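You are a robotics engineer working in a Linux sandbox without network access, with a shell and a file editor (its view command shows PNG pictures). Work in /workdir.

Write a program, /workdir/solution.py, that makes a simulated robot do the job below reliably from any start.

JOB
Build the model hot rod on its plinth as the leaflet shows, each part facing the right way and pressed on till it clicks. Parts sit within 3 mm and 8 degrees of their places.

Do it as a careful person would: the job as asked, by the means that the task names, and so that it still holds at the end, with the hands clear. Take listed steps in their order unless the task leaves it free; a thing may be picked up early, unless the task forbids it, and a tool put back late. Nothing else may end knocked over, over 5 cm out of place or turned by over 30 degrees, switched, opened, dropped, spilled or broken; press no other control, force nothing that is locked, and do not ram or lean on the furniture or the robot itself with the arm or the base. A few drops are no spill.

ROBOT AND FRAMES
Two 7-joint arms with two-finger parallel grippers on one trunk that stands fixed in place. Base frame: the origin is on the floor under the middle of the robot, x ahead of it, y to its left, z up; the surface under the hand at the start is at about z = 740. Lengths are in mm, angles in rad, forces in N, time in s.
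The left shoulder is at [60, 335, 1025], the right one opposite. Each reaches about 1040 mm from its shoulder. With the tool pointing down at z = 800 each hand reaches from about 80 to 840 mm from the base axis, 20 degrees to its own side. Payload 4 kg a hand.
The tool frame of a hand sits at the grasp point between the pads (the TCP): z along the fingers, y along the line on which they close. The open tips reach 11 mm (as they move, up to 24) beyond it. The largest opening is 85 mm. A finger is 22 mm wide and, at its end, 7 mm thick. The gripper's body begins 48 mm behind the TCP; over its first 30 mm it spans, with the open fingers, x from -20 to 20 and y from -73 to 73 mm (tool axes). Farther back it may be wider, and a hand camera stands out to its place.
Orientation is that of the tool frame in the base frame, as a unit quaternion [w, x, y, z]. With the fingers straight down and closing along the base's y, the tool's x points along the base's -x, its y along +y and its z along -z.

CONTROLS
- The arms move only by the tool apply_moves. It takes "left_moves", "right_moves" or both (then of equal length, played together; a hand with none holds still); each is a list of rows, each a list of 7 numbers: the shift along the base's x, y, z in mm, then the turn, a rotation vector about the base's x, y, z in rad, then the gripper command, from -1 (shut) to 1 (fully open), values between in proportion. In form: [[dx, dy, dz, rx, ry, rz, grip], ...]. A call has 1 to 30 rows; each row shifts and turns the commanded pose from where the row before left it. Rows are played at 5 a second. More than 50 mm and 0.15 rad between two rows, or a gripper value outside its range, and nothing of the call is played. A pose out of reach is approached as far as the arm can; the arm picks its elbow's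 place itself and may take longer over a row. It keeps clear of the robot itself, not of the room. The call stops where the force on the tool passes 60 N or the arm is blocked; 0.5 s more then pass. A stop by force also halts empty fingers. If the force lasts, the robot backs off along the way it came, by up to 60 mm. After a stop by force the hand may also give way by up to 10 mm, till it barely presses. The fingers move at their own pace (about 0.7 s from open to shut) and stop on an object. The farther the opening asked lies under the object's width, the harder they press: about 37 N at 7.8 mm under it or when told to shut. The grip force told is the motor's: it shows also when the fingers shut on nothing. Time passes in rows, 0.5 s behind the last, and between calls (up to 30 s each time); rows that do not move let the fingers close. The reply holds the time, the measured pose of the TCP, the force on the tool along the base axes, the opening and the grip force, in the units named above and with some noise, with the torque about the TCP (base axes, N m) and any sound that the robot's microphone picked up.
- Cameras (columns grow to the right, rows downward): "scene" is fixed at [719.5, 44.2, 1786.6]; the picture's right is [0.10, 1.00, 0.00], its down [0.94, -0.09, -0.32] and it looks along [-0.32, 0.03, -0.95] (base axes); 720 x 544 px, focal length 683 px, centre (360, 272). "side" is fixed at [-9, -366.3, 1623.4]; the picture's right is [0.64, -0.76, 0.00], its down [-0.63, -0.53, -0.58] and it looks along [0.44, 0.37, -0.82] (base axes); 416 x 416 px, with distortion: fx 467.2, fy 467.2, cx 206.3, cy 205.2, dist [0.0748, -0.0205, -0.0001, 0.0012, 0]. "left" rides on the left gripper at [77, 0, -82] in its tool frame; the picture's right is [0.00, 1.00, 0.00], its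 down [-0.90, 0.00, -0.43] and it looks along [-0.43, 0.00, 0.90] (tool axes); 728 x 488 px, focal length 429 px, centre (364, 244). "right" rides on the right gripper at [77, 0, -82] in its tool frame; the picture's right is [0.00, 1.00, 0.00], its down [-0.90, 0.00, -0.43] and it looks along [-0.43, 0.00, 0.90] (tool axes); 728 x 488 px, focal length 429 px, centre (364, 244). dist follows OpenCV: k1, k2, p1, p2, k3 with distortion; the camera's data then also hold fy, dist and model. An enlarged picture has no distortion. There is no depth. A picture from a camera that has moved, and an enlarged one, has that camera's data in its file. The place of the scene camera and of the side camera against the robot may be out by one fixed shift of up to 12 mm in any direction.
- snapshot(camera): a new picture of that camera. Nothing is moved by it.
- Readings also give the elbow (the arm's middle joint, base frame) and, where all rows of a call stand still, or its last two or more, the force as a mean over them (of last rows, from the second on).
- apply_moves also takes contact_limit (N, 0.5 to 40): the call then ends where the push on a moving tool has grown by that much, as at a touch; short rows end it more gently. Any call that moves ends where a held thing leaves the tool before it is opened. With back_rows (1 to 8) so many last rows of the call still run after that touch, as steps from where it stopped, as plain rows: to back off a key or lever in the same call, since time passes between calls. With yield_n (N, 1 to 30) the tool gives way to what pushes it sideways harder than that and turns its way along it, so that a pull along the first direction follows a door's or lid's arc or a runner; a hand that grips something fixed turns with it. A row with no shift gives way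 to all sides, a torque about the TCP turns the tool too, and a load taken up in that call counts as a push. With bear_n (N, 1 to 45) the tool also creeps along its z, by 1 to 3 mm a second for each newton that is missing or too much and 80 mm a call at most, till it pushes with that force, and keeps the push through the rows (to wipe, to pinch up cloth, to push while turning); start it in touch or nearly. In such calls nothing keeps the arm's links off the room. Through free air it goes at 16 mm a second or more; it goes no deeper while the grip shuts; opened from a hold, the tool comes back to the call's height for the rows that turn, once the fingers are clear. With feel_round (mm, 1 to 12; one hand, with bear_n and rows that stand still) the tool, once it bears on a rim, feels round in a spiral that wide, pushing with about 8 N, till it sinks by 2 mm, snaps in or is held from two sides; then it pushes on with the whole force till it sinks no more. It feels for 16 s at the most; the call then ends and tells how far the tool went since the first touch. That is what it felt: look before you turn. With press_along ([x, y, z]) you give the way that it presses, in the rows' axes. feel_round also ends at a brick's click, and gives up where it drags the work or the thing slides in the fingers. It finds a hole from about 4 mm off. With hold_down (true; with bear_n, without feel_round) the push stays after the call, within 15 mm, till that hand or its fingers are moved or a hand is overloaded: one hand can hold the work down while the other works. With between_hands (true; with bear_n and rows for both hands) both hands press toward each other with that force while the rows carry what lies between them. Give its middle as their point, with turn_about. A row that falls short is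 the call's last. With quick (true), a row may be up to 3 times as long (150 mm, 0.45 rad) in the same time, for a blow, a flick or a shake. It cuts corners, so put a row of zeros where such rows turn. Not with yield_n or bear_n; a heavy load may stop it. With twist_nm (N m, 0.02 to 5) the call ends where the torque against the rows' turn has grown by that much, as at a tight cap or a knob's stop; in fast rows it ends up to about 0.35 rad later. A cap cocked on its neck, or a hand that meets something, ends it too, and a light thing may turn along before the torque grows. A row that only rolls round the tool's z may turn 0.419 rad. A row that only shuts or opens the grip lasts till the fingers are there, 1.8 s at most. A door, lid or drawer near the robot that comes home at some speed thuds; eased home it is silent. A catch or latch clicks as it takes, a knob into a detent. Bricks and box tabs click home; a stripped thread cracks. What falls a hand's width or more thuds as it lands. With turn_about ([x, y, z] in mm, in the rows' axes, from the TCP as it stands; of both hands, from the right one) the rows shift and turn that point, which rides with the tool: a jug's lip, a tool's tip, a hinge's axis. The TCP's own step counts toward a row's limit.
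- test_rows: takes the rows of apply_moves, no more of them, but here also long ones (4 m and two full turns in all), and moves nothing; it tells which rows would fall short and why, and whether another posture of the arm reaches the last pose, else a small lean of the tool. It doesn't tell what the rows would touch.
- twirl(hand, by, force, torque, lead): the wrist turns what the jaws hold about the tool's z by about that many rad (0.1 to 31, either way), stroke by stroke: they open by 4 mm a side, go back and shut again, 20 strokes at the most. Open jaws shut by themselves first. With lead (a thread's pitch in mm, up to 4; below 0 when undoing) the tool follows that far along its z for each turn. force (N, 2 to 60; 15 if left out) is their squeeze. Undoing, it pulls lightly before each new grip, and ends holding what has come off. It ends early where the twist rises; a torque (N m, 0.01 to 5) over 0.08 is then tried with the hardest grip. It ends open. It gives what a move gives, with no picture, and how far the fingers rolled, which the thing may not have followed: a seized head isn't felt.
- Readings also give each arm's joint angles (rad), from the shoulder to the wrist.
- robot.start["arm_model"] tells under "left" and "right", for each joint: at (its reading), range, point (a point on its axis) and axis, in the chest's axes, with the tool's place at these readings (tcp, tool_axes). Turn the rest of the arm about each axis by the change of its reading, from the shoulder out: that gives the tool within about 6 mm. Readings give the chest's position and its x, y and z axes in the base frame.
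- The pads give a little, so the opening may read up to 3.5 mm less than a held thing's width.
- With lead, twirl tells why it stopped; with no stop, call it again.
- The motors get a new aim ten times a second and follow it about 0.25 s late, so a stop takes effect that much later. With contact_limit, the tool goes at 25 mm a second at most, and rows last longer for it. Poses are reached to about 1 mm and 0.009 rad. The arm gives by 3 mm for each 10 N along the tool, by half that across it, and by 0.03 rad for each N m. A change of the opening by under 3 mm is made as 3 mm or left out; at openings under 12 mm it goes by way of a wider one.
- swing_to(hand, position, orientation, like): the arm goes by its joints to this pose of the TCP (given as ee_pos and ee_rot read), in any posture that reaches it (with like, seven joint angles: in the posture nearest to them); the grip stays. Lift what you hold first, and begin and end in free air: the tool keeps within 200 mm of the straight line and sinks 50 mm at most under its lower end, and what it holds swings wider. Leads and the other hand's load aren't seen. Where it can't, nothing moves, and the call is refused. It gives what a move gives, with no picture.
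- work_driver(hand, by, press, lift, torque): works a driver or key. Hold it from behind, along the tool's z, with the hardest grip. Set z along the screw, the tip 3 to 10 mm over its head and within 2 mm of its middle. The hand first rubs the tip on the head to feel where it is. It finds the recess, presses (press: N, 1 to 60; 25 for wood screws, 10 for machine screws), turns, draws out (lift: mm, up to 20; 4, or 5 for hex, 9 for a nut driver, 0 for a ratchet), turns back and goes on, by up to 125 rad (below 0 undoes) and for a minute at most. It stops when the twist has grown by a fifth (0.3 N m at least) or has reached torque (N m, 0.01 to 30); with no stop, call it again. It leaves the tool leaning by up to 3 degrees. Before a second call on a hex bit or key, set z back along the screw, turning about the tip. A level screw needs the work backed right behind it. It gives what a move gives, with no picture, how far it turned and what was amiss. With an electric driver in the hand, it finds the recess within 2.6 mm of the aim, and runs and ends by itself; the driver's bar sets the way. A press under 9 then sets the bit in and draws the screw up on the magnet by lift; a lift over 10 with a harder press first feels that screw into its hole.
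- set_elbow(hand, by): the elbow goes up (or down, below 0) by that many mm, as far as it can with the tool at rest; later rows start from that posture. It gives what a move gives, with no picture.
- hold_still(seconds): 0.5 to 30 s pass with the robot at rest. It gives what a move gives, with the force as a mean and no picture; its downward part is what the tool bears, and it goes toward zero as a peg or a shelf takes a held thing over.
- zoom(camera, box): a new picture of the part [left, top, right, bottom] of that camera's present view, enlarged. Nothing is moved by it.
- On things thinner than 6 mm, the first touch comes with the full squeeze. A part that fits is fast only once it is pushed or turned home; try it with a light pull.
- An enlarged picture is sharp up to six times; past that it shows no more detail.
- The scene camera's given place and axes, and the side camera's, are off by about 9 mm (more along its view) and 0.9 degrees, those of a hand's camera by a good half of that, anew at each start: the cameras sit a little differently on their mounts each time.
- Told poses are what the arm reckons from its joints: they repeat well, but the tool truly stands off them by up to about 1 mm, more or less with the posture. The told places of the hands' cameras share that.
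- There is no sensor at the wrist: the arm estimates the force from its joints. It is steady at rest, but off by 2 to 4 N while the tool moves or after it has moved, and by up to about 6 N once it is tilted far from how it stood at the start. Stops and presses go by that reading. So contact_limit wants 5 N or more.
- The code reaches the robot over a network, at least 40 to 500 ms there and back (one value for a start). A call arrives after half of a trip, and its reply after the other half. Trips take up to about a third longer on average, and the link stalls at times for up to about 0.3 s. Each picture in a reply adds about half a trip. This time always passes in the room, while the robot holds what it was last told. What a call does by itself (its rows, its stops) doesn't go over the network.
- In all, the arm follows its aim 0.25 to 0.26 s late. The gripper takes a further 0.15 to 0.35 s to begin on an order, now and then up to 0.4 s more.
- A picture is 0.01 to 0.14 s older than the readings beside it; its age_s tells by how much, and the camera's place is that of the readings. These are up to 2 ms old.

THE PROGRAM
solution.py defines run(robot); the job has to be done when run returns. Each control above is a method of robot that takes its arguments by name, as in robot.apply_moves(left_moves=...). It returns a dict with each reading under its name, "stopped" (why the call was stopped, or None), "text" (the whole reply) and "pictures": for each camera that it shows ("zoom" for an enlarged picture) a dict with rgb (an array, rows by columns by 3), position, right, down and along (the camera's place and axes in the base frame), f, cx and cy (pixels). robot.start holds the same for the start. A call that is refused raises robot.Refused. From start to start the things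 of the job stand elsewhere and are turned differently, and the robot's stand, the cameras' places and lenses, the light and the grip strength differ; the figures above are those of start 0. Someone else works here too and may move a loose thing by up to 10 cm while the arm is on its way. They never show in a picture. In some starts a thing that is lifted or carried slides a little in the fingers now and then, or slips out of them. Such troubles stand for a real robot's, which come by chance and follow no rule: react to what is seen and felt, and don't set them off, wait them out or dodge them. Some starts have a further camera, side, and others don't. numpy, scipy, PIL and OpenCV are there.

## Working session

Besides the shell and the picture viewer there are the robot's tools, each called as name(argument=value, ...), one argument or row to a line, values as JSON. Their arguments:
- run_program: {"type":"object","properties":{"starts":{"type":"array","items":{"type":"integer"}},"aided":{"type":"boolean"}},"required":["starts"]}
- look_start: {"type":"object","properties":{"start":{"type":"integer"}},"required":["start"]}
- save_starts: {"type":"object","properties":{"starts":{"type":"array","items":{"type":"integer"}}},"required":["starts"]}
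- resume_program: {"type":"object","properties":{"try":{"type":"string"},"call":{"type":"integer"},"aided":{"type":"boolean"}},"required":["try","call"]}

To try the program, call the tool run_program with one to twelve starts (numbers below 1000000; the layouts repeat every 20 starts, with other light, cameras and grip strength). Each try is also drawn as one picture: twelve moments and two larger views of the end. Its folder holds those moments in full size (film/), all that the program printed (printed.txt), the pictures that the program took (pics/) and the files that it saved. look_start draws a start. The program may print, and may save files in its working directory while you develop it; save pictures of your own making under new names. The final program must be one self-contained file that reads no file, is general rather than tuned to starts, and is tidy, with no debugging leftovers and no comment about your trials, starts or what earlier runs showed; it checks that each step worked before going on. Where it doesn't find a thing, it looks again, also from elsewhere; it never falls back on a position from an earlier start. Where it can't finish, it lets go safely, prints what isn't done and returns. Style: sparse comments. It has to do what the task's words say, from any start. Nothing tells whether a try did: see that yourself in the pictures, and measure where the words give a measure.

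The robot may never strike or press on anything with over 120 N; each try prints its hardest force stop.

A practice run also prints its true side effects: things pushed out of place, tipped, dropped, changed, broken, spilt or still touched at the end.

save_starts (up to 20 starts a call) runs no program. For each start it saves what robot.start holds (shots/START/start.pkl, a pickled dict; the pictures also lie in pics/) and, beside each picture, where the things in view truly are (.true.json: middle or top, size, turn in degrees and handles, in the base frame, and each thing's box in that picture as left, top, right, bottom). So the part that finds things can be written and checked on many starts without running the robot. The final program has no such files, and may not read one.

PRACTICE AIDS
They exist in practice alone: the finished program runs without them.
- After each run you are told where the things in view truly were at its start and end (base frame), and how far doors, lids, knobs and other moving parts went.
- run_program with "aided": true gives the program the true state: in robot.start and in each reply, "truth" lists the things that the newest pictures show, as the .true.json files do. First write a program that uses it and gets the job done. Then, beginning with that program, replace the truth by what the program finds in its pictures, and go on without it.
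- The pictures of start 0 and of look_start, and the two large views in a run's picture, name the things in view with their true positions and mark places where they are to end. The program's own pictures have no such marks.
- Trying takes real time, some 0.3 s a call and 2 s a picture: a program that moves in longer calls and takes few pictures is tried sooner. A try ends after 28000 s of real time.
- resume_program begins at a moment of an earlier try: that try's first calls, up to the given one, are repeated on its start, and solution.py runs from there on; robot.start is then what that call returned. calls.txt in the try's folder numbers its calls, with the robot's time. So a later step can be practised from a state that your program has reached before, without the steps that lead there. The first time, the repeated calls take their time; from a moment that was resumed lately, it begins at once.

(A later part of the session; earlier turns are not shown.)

```bash
cd /workdir; wc -l src/*.py dev/*.py; cat src/l_mount.py src/m_run.py
```

```text
   307 src/a_geometry.py
    36 src/b_kit.py
   112 src/b_parts.py
   219 src/c_vision.py
    52 src/c_zcolour.py
    51 src/d_gripper.py
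    63 src/e_arm.py
   279 src/f_hand.py
   127 src/g_layout.py
   183 src/g_search.py
   205 src/h_grasps.py
    75 src/h_kcell.py
   160 src/i_survey.py
   160 src/j_plan.py
   125 src/k_work.py
   180 src/l_mount.py
   100 src/m_run.py
    40 dev/ba.py
    14 dev/bias.py
     9 dev/carfit.py
    55 dev/dev.py
    26 dev/hd.py
   107 dev/lib.py
   116 dev/models.py
    19 dev/ortho.py
    20 dev/p2.py
    19 dev/p4.py
    35 dev/p5.py
    15 dev/p6.py
    49 dev/pfit.py
     8 dev/raw.py
    14 dev/rec.py
    21 dev/retune.py
    14 dev/routes.py
    14 dev/sf.py
    20 dev/sheet.py
    48 dev/survey_head.py
     9 dev/t1.py
    23 dev/tune.py
     4 dev/x1.py
     7 dev/x2.py
    15 dev/x3.py
    39 dev/x4.py
     9 dev/xh.py
    13 dev/xr.py
  3216 total


# ---------------------------------------------------------------- putting the parts on

STIFFNESS, ENTRY = 1.9, 9.0
AIMS = 1.4 * np.array([(0, 0), (1, 0), (-1, 0), (0, 1), (0, -1), (0, 0), (1, 1), (-1, -1), (1, -1), (-1, 1)])


def seat_pose(cell, hand, place, out=0.0):
    """The tool's pose at which the held part stands so far out from its place."""
    return cell.plinth @ place @ pose(out * Z) @ inverse(hand.hold)


def sight(cell, hand):
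    """Takes the hold and the car's pose afresh from where the hand is; tells whether the car is there."""
    return refit_car(cell, [view.behind(hand.load) for view in (check_hold(hand), hand.look(settle=False))])


def bring_over(cell, hand, place):
    """Carries the held part over its place; gives the postures that the arm will need from there."""
    kind = hand.held.kind
    hand.other.park()
    for _ in range(4):
        seat = seat_pose(cell, hand, place)
        high, low, strain = hand.access(seat[None], (kind.depth + ENTRY) * (cell.plinth @ place)[:3, 2])
        if not np.isfinite(strain[0]):
            raise NoWay(f'the place of the {kind.name} is out of reach')
        hand.travel(high[0])
        if not sight(cell, hand):
            search_for_car(cell, hand)
        elif np.less(gap(seat, seat_pose(cell, hand, place)), (5, 0.1)).all():
            return np.linspace(high[0], low[0], 3)
    raise Trouble('the car does not stay in its place')


def is_on_peg(cell, hand, place):
    """Whether the held part has clicked on, or is seen to be well down its peg or axle."""
    if cell.has_clicked:
        return True
    seen = sight(cell, hand)
    off = inverse(cell.plinth @ place) @ hand.T @ hand.hold
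    note('on peg?', off[:3, 3], np.degrees(np.arccos(off[2, 2])))
    return seen and np.hypot(*off[:2, 3]) < 2.2 and off[2, 3] < 4 and off[2, 2] > np.cos(0.17)


def wiggle(hand, seat, way, depth):
    """Goes over the end of the peg in small circles, so that the socket finds it."""
    t, u = np.linspace(0, 1, 31)[1:, None], across(way)
    circles = np.cos(6 * np.pi * t) * u + np.sin(6 * np.pi * t) * np.cross(way, u)
    path = seat[:3, 3] - (depth + 1.3 - 4.2 * t) * way + np.minimum(1.8, 22 * np.minimum(t, 1 - t)) * circles
    hand.play([hand.rows(step)[0] for step in np.diff(np.vstack([hand.T[:3, 3], path]), axis=0)])


def engage(cell, hand, place, aim):
    """Slides the held part onto its peg or axle and presses it as far as the grip allows; tells whether it is on."""
    kind = hand.held.kind
    if not sight(cell, hand):
        raise Trouble('the car is not to be made out')
    seat, way = seat_pose(cell, hand, place), -(cell.plinth @ place)[:3, 2]
    if tightest(seat, hand.width, cell.things())[0] < 0.3:
        raise Trouble(f'the fingers have no room to put the {kind.name} on')
    seat = shifted(seat, frame(way, seat[:3, 1])[:, :2] @ aim)
    for out in (5, 2):
        hand.move(shifted(seat, -(kind.depth + out) * way))
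    note('off', aim, hand.T[:3, 3] - seat[:3, 3] + (kind.depth + 2) * way, hand.force, 'tilt', np.degrees(tilt_of(seat)))
    unloaded = hand.force
    wiggle(hand, seat, way, kind.depth)
    if hand.feed(seat, way, unloaded, 9) > max(kind.depth - 4, 2.9) and not cell.has_clicked:
        note('MISSED', kind.name)
        return False
    press(cell, hand, way, unloaded, 30)
    return is_on_peg(cell, hand, place)


def press(cell, hand, way, unloaded, most):
    """Pushes harder step by step till there is a click or the push grows no more, then eases off."""
    pushes, wanted = [], min(cell.clicks + 1, len(cell.built))
    while len(pushes) < 14 and cell.clicks < wanted:
        hand.shift(2.2 * way, step=0.75)
        pushes.append((unloaded - hand.force) @ way)
        if pushes[-1] > most or (len(pushes) > 3 and pushes[-1] - pushes[-3] < 1.5):
            break
    note('press', np.array(pushes), hand.force, hand.opening)
    hand.shift(-max((unloaded - hand.force) @ way - 4, 0) / STIFFNESS * way, step=2.0)


def touch(hand, tool, way):
    """Sets the shut fingers lightly against the car; gives the force that the hand read before."""
    hand.glide(shifted(tool, -12 * way), touch=10)
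    hand.move(shifted(tool, -8 * way))
    unloaded = hand.force
    if hand.feed(tool, way, unloaded, 5) > 6:
        raise Trouble(f'something is in the way of the {hand.name} hand')
    return unloaded


def hold_down(cell, worker, tool, postures):
    helper = worker.other
    tool, postures = plan_hold_down(cell, worker, tool, postures)
    helper.set_opening(0)
    helper.travel(postures[0])
    touch(helper, tool, -Z)
    helper.play(helper.rows(np.zeros(3), count=8), bear_n=38, press_along=[0, 0, -1], hold_down=True)
    if helper.force[2] < 20:
        raise Trouble('the chassis is not held down')


def hands_for(cell, part, place):
    """Both hands, first the one on the side where the part lies; for a wheel, on the side where it goes on."""
    y = apply(cell.plinth @ place, 40 * Z)[1] - cell.plinth[1, 3] if part.kind.round else part.centre[1] - cell.plinth[1, 3] / 2
    return sorted(cell.hands.values(), key=lambda hand: -hand.side * y)


def press_home(cell, hand, kind, place):
    """Presses a part that sits on its peg with the shut fingers: their tips, or for a wheel their sides."""
    crown, way = apply(cell.plinth @ place, kind.crown), -(cell.plinth @ place)[:3, 2]
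    if kind.round:
        beside = crown - 11 * way + (tip_reach(0) - 7) * Z
        options = [(2 * side, pose(beside, frame(-Z, side * np.cross(way, Z)))) for side in (1, -1)]
    else:
        options = [(8 * lean ** 2, T) for T, lean in fingertip_poses(cell, crown, (0.2, 0.4))]
    hand.other.park()
    tool, postures = plan_press(hand, options, way, cell.things())
    hand.set_opening(0)
    hand.travel(postures[0])
    if kind.round:
        hold_down(cell, hand, tool, postures)
    press(cell, hand, way, touch(hand, tool, way), 36)
    hand.withdraw()
    hand.other.withdraw()


def mount(cell, hand, place):
    kind = hand.held.kind
    postures, entry = bring_over(cell, hand, place), kind.depth + ENTRY
    if kind.round:
        hold_down(cell, hand, seat_pose(cell, hand, place), postures)
    hand.glide(hand.above([seat_pose(cell, hand, place, entry)])[0])
    hand.glide(seat_pose(cell, hand, place, entry), touch=10)
    for aim in AIMS:
        if engage(cell, hand, place, aim):
            let_go(hand, cell.plinth @ place)
            hand.other.withdraw()
            return
        out = (inverse(cell.plinth @ place) @ hand.T @ hand.hold)[2, 3]
        hand.shift((entry + 2 - out) * (cell.plinth @ place)[:3, 2], step=4.0)
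    raise Trouble(f'the {kind.name} does not go onto its peg')


def sits(cell, hand, part, place):
    """Whether this hand's camera shows the part in its place, or all but pressed into it."""
    kind = part.kind
    if not refit_car(cell, [hand.look().behind([(kind.shape, part.T)])]):
        search_for_car(cell, hand)
    part.T = cell.plinth @ place
    views = [hand.look(part.centre, kind.shape.radius + 15).behind(cell.fixtures())]
    T = fit(views, kind.shape, part.T, (3, 1.5, 0.8), springs(2, 0.1))
    note('sits', kind.name, cell.has_clicked, judge(views, kind.shape, T)[1], inverse(part.T) @ T, show=(views, kind.shape, T))
    return judge(views, kind.shape, T)[1] > 0.3 and kind.same(T, part.T, 2.5, 0.09)


def secure(cell, hand, part, place):
    """Sees to it that the part has clicked on and sits in its place, and that none has popped out again."""
    kind = part.kind
    earlier = sorted(LEAFLET[:len(cell.built) - 1], key=lambda step: gap(step[1], place)[0])
    in_place = sits(cell, hand, part, place)
    for suspect in [(kind, place)] * 2 + earlier * cell.popped:
        if cell.has_clicked:
            break
        part.presses += 1
        for hand in hands_for(cell, Part(suspect[0], cell.plinth @ suspect[1]), suspect[1]):
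            with suppress(NoWay):
                press_home(cell, hand, *suspect)
                in_place = sits(cell, hand, part, place)
                break
    note('MOUNTED', kind.name, cell.has_clicked, in_place, cell.plinth[:2, 3])
    if not (cell.has_clicked or in_place):
        part.T = None
        raise Trouble(f'the {kind.name} has not clicked on')
    cell.add_to_car(part, place)


# ---------------------------------------------------------------- the job

def take_any(cell, parts, aside=False):
    """Takes one of these parts with either hand; gives the hand and the way to let go, or None."""
    for rank, part in itertools.product((0, 1), parts):
        place = next(place for kind, place in LEAFLET[len(cell.built) - 1:] if kind is part.kind)
        hand = hands_for(cell, part, place)[rank]
        try:
            return hand, take(cell, hand, part, place, aside)
        except NoWay as trouble:
            note('noway', trouble)
    return None


def advance(cell, kind, place):
    """Brings a part of this kind one move nearer to its place; tells whether it is on."""
    for part in cell.parts:
        if part.T is None and not part.given_up:
            search_for(cell, part)
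    parts = [part for part in cell.parts if part.kind is kind]
    if all(part.T is None for part in parts) and not search_for(cell, parts[0]):
        raise Lost(f'the {kind.name} is nowhere to be seen')
    parts = [part for part in parts if part.T is not None]
    for part in parts:
        if kind.same(part.T, cell.plinth @ place, 5, 0.15) and (cell.has_clicked or part.presses < 4):
            hand = hands_for(cell, part, place)[0]
            look_over(hand, part.centre, 60, 220, count=1)
            secure(cell, hand, part, place)
            return True
    if taken := take_any(cell, parts):
        hand, release = taken
        if release is None:
            part = hand.held
            mount(cell, hand, place)
            secure(cell, hand, part, place)
            return True
    else:
        others = [part for part in cell.parts if part.T is not None and part is not parts[0]]
        others.sort(key=lambda part: np.linalg.norm(part.centre - parts[0].centre) - part.kind.shape.radius)
        taken = take_any(cell, others[:3], aside=True)
        if not taken:
            raise Hemmed(f'no way to take the {kind.name}')
    put_down(cell, *taken)
    return False


def recover(cell):
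    """Brings both hands back into free air, and puts down what they still hold."""
    cell.call('hold_still', seconds=1.0)
    for hand in sorted(cell.hands.values(), key=lambda hand: not hand.held):
        if hand.held and hand.is_empty:
            hand.held.last_seen, hand.held = hand.T[:3, 3], None
        hand.withdraw()
    for hand in cell.hands.values():
        if hand.held:
            hand.other.park()
            put_down(cell, hand)


def build(cell, kind, place):
    upset = False
    for _ in range(16):
        try:
            if upset:
                recover(cell)
                upset = False
            if advance(cell, kind, place):
                return
        except Lost:
            raise
        except (Trouble, cell.robot.Refused) as trouble:
            note('TROUBLE', trouble)
            upset = True
    raise Trouble(f'the {kind.name} could not be put on')


def leave(cell):
    """Lets go of what is still held, and takes both hands out of the way."""
    with suppress(Trouble, cell.robot.Refused):
        recover(cell)
    for hand in cell.hands.values():
        with suppress(Trouble, cell.robot.Refused):
            if hand.held:
                hand.shift((TABLE - hand.T[2, 3]) * Z, step=5.0, contact_limit=6)
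                let_go(hand, hand.T @ hand.hold)
            hand.park()


def run(robot):
    cell = Cell(robot)
    try:
        survey(cell)
        for kind, place in LEAFLET:
            build(cell, kind, place)
        print('The hot rod is built.')
    except (Trouble, robot.Refused) as trouble:
        print(f'Not done, because {trouble}. Still to go on:', ', '.join(part.kind.name for part in cell.parts))
    leave(cell)
```

```bash
cd /workdir; cat src/j_plan.py src/k_work.py
```

```text
# ---------------------------------------------------------------- planning

def spun(kind, T):
    """The poses to try for a part: a wheel's spin is free, and its x axis is best upward."""
    if not kind.round:
        return [T]
    axle = T[:3, 2]
    T = pose(T[:3, 3], frame(axle, np.cross(axle, Z) if abs(axle[2]) < 0.999 else Y))
    return [T] if abs(axle[2]) < 0.5 else [T @ twin for twin in kind.twins[::4]]


def strains(hand, grasps, T, costs, backs):
    """What the arm has against each grasp on a part at T, going by the best one of each orientation."""
    order = np.argsort(costs)[:np.isfinite(costs).sum()]
    families, first = np.unique(grasps.family[order], return_index=True)
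    found = np.full(grasps.family.max() + 1, np.inf)
    if len(order):
        tools = T @ grasps.tools[order[first]]
        found[families] = 0.6 * hand.access(tools, backs(tools))[2]
    return found[grasps.family]


def along_tool(tools):
    return -40 * tools[..., :3, 2]


class Routes:
    """For one hand: the cost of putting a part on with each grasp, and of getting there by turning it over."""

    def __init__(self, cell, hand, part, place):
        grasps, M = part.kind.grasps, cell.plinth @ place
        self.mount = grasps.mount_costs(M)
        self.mount += strains(hand, grasps, M, self.mount + grasps.costs, lambda _: 25 * M[:3, 2])
        self.rooms = Rooms(grasps, M, cell.things(part), np.isfinite(self.mount))
        for costs in grasps.taking:
            while not self.rooms.settle((costs + self.direct).argmin()):
                pass
        rests = [rest for rest, _, _ in grasps.releases]
        stale = np.array([6.0 * part.rests.count(rest) for rest in rests])
        self.to_go = np.full(len(grasps.rests), 99.0)
        for _ in range(5):
            self.onward = grasps.leaving + (self.to_go[rests] + stale)[:, None]
            totals = grasps.taking + np.minimum(self.direct, self.onward.min(0))
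            self.to_go, self.next = totals.min(1).clip(0, 99), totals.argmin(1)

    @property
    def direct(self):
        return self.mount + room_cost(self.rooms.bounds)


def free_spots(cell, hand, part, count=7):
    """Places on and beside the hand's mat with most room for the part, and what speaks against each."""
    radius = part.kind.shape.radius
    on_mat = table_grid((0, 0), (MAT.high[:2] - radius) // 15 * 15, 15).reshape(-1, 2)
    beside = table_grid((0, hand.side * (MAT.high[1] + radius + 20)), (60, 0), 20).reshape(-1, 2)
    spots = apply(cell.mats[hand.name], [(*xy, BOARD) for xy in on_mat] + [(*xy, 0) for xy in beside])
    spots[:, 2] = [TABLE + BOARD] * len(on_mat) + [TABLE] * len(beside)
    others = np.vstack([apply(T, shape.edge_points[::3]) for shape, T in cell.fixtures() + cell.loose(part)])
    free = cKDTree(others[:, :2]).query(spots[:, :2])[0] - radius
    costs = np.where(free > 8, 40 / np.clip(free, 8, 70), np.inf) + 0.3 * (spots[:, 2] == TABLE)
    found = []
    while len(found) < count and np.isfinite(costs.min()):
        found.append((spots[costs.argmin()], costs.min()))
        costs[np.linalg.norm(spots - found[-1][0], axis=1) < 35] = np.inf
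    return found


def find_spot(cell, hand, part, grip, width, rest, T):
    """Where to let the part go, turned as T, so that it can be taken up well again; and a posture over there."""
    grasps, things = part.kind.grasps, cell.things(part)
    following = part.routes.next[rest]
    again, again_width = grasps.rests[rest] @ grasps.tools[following], grasps.widths[following]
    options = [(pose(spot, turn(a * np.pi / 6 * Z)), cost) for spot, cost in free_spots(cell, hand, part) for a in range(12)]
    if not options:
        return None
    places, costs = (np.array(v) for v in zip(*options))
    high, _, strain = hand.access(places @ T @ grip, 20 * Z)
    costs = costs + 0.6 * strain
    k = np.flatnonzero(np.isfinite(costs))
    if len(k):
        costs[k] += 0.6 * hand.access(places[k] @ again, along_tool(places[k] @ again))[2]
    best, least = None, np.inf
    for k in np.argsort(costs):
        if costs[k] + 2 * room_cost(ROOMY) >= least:
            break
        cost = costs[k] + room_cost(tightest(places[k] @ T @ grip, width, things)[0])
        cost += room_cost(tightest(places[k] @ again, again_width, things)[0])
        if cost < least:
            best, least = (places[k], high[k]), cost
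    return best


def plan_pick(cell, hand, part, aside):
    """The best grasp: the tool's pose, the width, and the way to let go on the table (None: onto the car)."""
    grasps, routes, things, plans = part.kind.grasps, part.routes, cell.things(part), []
    for T in spun(part.kind, part.T):
        pick = grasps.costs + grasps.floor_costs(T, cell.floor_at(part.centre))
        pick += strains(hand, grasps, T, pick, along_tool)
        rooms = Rooms(grasps, T, things, np.isfinite(pick))
        onward, spot_searches = routes.onward + 3, 0
        elsewhere = onward.min(0)
        while spot_searches < 8:
            direct = routes.direct + (np.inf if aside else 0)
            total = pick + room_cost(rooms.bounds) + np.minimum(direct, elsewhere)
            k = total.argmin()
            if not np.isfinite(total[k]):
                break
            if not rooms.settle(k) or (direct[k] <= elsewhere[k] and not routes.rooms.settle(k)):
                continue
            tool, width = T @ grasps.tools[k], grasps.widths[k]
            if not np.isfinite(hand.access(tool[None], along_tool(tool))[2][0]):
                pick[grasps.family == grasps.family[k]] = np.inf
                continue
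            release = None if direct[k] <= elsewhere[k] else onward[:, k].argmin()
            if release is None or find_spot(cell, hand, part, grasps.tools[k], width, *grasps.releases[release][:2]):
                plans.append((total[k], T, tool, width, release))
                break
            onward[release, grasps.family == grasps.family[k]] = np.inf
            elsewhere, spot_searches = onward.min(0), spot_searches + 1
    if not plans:
        raise Hemmed(f'no way to take the {part.kind.name}')
    cost, part.T, *plan = min(plans, key=lambda found: found[0])
    note('plan', part.kind.name, hand.name, cost, 'up', part.T[2, :3], 'tilt', np.degrees(tilt_of(plan[0])), 'w', plan[1],
         'room', tightest(plan[0], plan[1], things)[0], None if plan[2] is None else grasps.releases[plan[2]][1][2, :3])
    return plan


def fingertip_poses(cell, point, leans):
    """Poses in which the shut fingers touch a point of the car from above, each with its lean."""
    for lean, bearing, roll in [(0, 0, roll) for roll in range(4)] + list(itertools.product(leans, range(8), range(4))):
        R = cell.plinth[:3, :3] @ turn(turn(bearing * np.pi / 4 * Z) @ X * lean) @ turn(roll * np.pi / 2 * Z) @ DOWN
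        tips = box(11, 7.5, (tip_reach(0),) * 2) @ R.T
        yield pose(point - tips[tips[:, 2] < tips[:, 2].min() + 0.5].mean(0), R), lean


def plan_press(hand, options, way, things, other_q=None):
    """The best of these (cost, tool pose) pairs for the shut hand: the pose, and the postures from free air to it."""
    options = sorted(options, key=lambda option: option[0])
    for first in range(0, len(options), 80):
        costs, tools = (np.array(v) for v in zip(*options[first:first + 80]))
        high, low, strain = hand.access(tools, -20 * way, other_q)
        for k in np.argsort(costs + 0.4 * strain)[:np.isfinite(strain).sum()]:
            if tightest(shifted(tools[k], -3 * way), 0, things)[0] > 1:
                note('press plan', costs[k], strain[k], np.degrees(tilt_of(tools[k])))
                return tools[k], np.linspace(high[k], low[k], 3)
    raise NoWay(f'no way for the {hand.name} hand to press on the car')


def plan_hold_down(cell, worker, tool, postures):
    """How the other hand can press the chassis down beside the axle, clear of the worker in these postures."""
    centres, radii = worker.spheres(postures)
    work, local, options = apply(inverse(cell.plinth), tool[:3, 3]), hand_spheres(0), []
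    for x, y, z in HOLD_DOWN_SPOTS:
        for T, lean in fingertip_poses(cell, apply(cell.plinth, (x, -np.sign(work[1]) * y, z)), (0.3, 0.55, 0.8)):
            apart = np.linalg.norm(apply(T, local[:, :3])[:, None, None] - centres, axis=3) - radii - local[:, 3, None, None]
            if apart.min() > 10:
                options.append((((x - work[0]) / 30) ** 2 + 3 * lean ** 2 + 10 / min(apart.min(), 30), T))
    return plan_press(worker.other, options, -Z, cell.things(), postures)


# ---------------------------------------------------------------- handling the parts

def examine(cell, hand, part, tool):
    """Takes the part's pose afresh from two places over the coming grasp."""
    kind, views = part.kind, []
    hover = hand.T
    for side in (1, -1):
        hand.move(hand.above([hover @ pose((-15, 40 * side, 0))])[0])
        views.append(hand.look(part.centre, kind.shape.radius + 14).behind(cell.fixtures() + cell.loose(part)))
    lowest = apply(part.T, kind.shape.corners)[:, 2].min()
    floors = [TABLE, TABLE + BOARD] + [lowest] * int(lowest > TABLE + BOARD + 4)
    spots = [part.centre[:2], *likely_spots(views, kind, part.centre[:2], (27, 27), 1)]
    found = sightings(views, kind, spots, floors, [part.T])
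    favour = 1.12 if part.sure else 1.03
    _, quality, T = max(found, key=lambda f: f[0] * (favour if kind.same(f[2], part.T, 8, 0.5) else 1))
    note('examine', kind.name, quality, gap(T, part.T, kind.shape.centre), [round(f[0]) for f in found], show=(views, kind.shape, T))
    part.last_seen = part.centre
    if quality < 0.3:
        part.T = None
        raise Trouble(f'the {kind.name} is not where it was')
    part.T = T


def take(cell, hand, part, place, aside):
    """Picks the part up; gives the way to let it go on the table, or None if it can go onto the car."""
    hand.other.park()
    part.routes, looked = Routes(cell, hand, part, place), None
    for _ in range(4):
        tool, width, release = plan_pick(cell, hand, part, aside)
        if looked is not None and np.less(gap(looked, tool), (25, 0.3)).all():
            break
        hand.travel(hand.access(tool[None], along_tool(tool))[0][0])
        hand.command = 85
        examine(cell, hand, part, tool)
        looked = tool
    else:
        raise Trouble(f'the pictures of the {part.kind.name} disagree')
    near = shifted(tool, 0.7 * along_tool(tool))
    hand.command = min(max(width + SPARE, 15), 85)
    hand.glide(hand.above([shifted(tool, along_tool(tool))])[0])
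    hand.glide(near, touch=10)
    hand.move(near)
    hand.glide(tool, touch=8)
    hold = inverse(hand.T) @ part.T
    hand.set_opening(0)
    note('grip', hand.opening, width, cell.reading[hand.name + '_grip_force'], hand.force)
    part.sure = False
    if not max(width - 5.5, 1.5) < hand.opening < width + 3:
        hand.set_opening(min(max(width, hand.opening) + SPARE, 85))
        raise Trouble(f'the {part.kind.name} is not in the grip')
    part.last_seen, part.T = part.centre, None
    hand.held, hand.hold, hand.width = part, hold, width
    hand.glide(shifted(hand.T, 25 * Z))
    hand.glide(hand.above([hand.T])[0])
    return release


def check_hold(hand):
    """Finds how the part sits in the fingers now, and gives the view that shows it."""
    shape, T, R = hand.held.kind.shape, hand.T @ hand.hold, hand.T[:3, :3]
    if hand.is_empty:
        raise Trouble(f'the {hand.held.kind.name} has slipped out')
    views = [hand.look(apply(T, shape.centre), shape.radius + 10)]
    ray = np.r_[unit(apply(T, shape.centre) - views[0].eye), 0, 0, 0]
    snug, loose = springs((0.8, 0.6, 0.8), (0.03, 0.04, 0.03), R), springs((6, 1, 6), (0.05, 0.3, 0.05), R)
    as_far = 150 * np.outer(ray, ray)
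    found = [fit(views, shape, T, (2, 1, 0.6), snug + as_far)]
    found += [fit(views, shape, T, (5, 2, 1, 0.6), stiffness, starts=60) for stiffness in (loose + as_far, loose)]
    supports = [edge_support(views, shape, guess)[0] - doubt for guess, doubt in zip(found, (0, 0.02, 0.1))]
    if max(supports) < 0.45:
        for dx, dz, angle in itertools.product((-6, 0, 6), (-5, 0, 5, 10), (-0.7, -0.35, 0, 0.35, 0.7)):
            start = nudged(T, np.r_[R @ (dx, 0, dz), angle * R[:, 1]], apply(hand.T, 10 * Z))
            found.append(fit(views, shape, start, (4, 2, 1), loose, every=2))
            supports.append(edge_support(views, shape, found[-1])[0] - 0.1)
    best = found[np.argmax(supports)]
    note('hold', supports[:3], max(supports), (apply(best, shape.centre) - apply(T, shape.centre)) @ R,
         np.degrees(turn_vector(best[:3, :3] @ T[:3, :3].T)) @ R, show=(views, shape, best))
    if max(supports) < 0.28:
        raise Unclear(f'the {hand.held.kind.name} is not to be made out in the grip')
    hand.hold = inverse(hand.T) @ best
    return views[0]


def let_go(hand, T):
    """Opens the fingers and leaves the part at T."""
    part = hand.held
    hand.set_opening(min(max(hand.opening, hand.width) + SPARE - 1, 85))
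    hand.held, part.T, part.last_seen = None, T, apply(T, part.kind.shape.centre)
    hand.withdraw()


def choose_spot(cell, hand, release):
    """A spot for the held part, to lie in the way given if its hold allows that, or at last just as it hangs."""
    part, grasps, grip = hand.held, hand.held.kind.grasps, inverse(hand.hold)
    costs = np.array([floor_cost((T @ grip)[None], hand.width - 1, -0.8)[0] + cost + part.routes.to_go[rest] - 8 * (k == release)
                      for k, (rest, T, cost) in enumerate(grasps.releases)])
    hanging = resting(part.kind.shape, DOWN @ hand.hold[:3, :3])
    hanging[2, 3] += max(tip_reach(hand.width) + 2 - (hanging @ grip)[2, 3], 0)
    ways = [grasps.releases[k][:2] for k in np.argsort(costs)[:np.isfinite(costs).sum()]]
    for rest, T in ways + [(np.argmax([T[2, :3] @ hanging[2, :3] for T in grasps.rests]), hanging)]:
        if spot := find_spot(cell, hand, part, grip, hand.width, rest, T):
            return rest, spot[0] @ T, spot[0] @ grasps.rests[rest], spot[1]
    raise NoWay(f'no place for the {part.kind.name}')


def put_down(cell, hand, release=None):
    part = hand.held
    for _ in range(3):
        rest, T, at_rest, posture = choose_spot(cell, hand, release)
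        planned = T @ inverse(hand.hold)
        hand.travel(posture)
        try:
            check_hold(hand)
            part.sure = True
        except Unclear:
            part.sure = False
        tool = T @ inverse(hand.hold)
        if np.less(gap(tool, planned), (2, 0.06)).all():
            break
    hand.glide(shifted(tool, (6 if part.sure else 30) * Z), touch=10)
    hand.feed(shifted(tool, -2 * Z), -Z, hand.force, 3)
    let_go(hand, at_rest)
    part.rests.append(rest)
```

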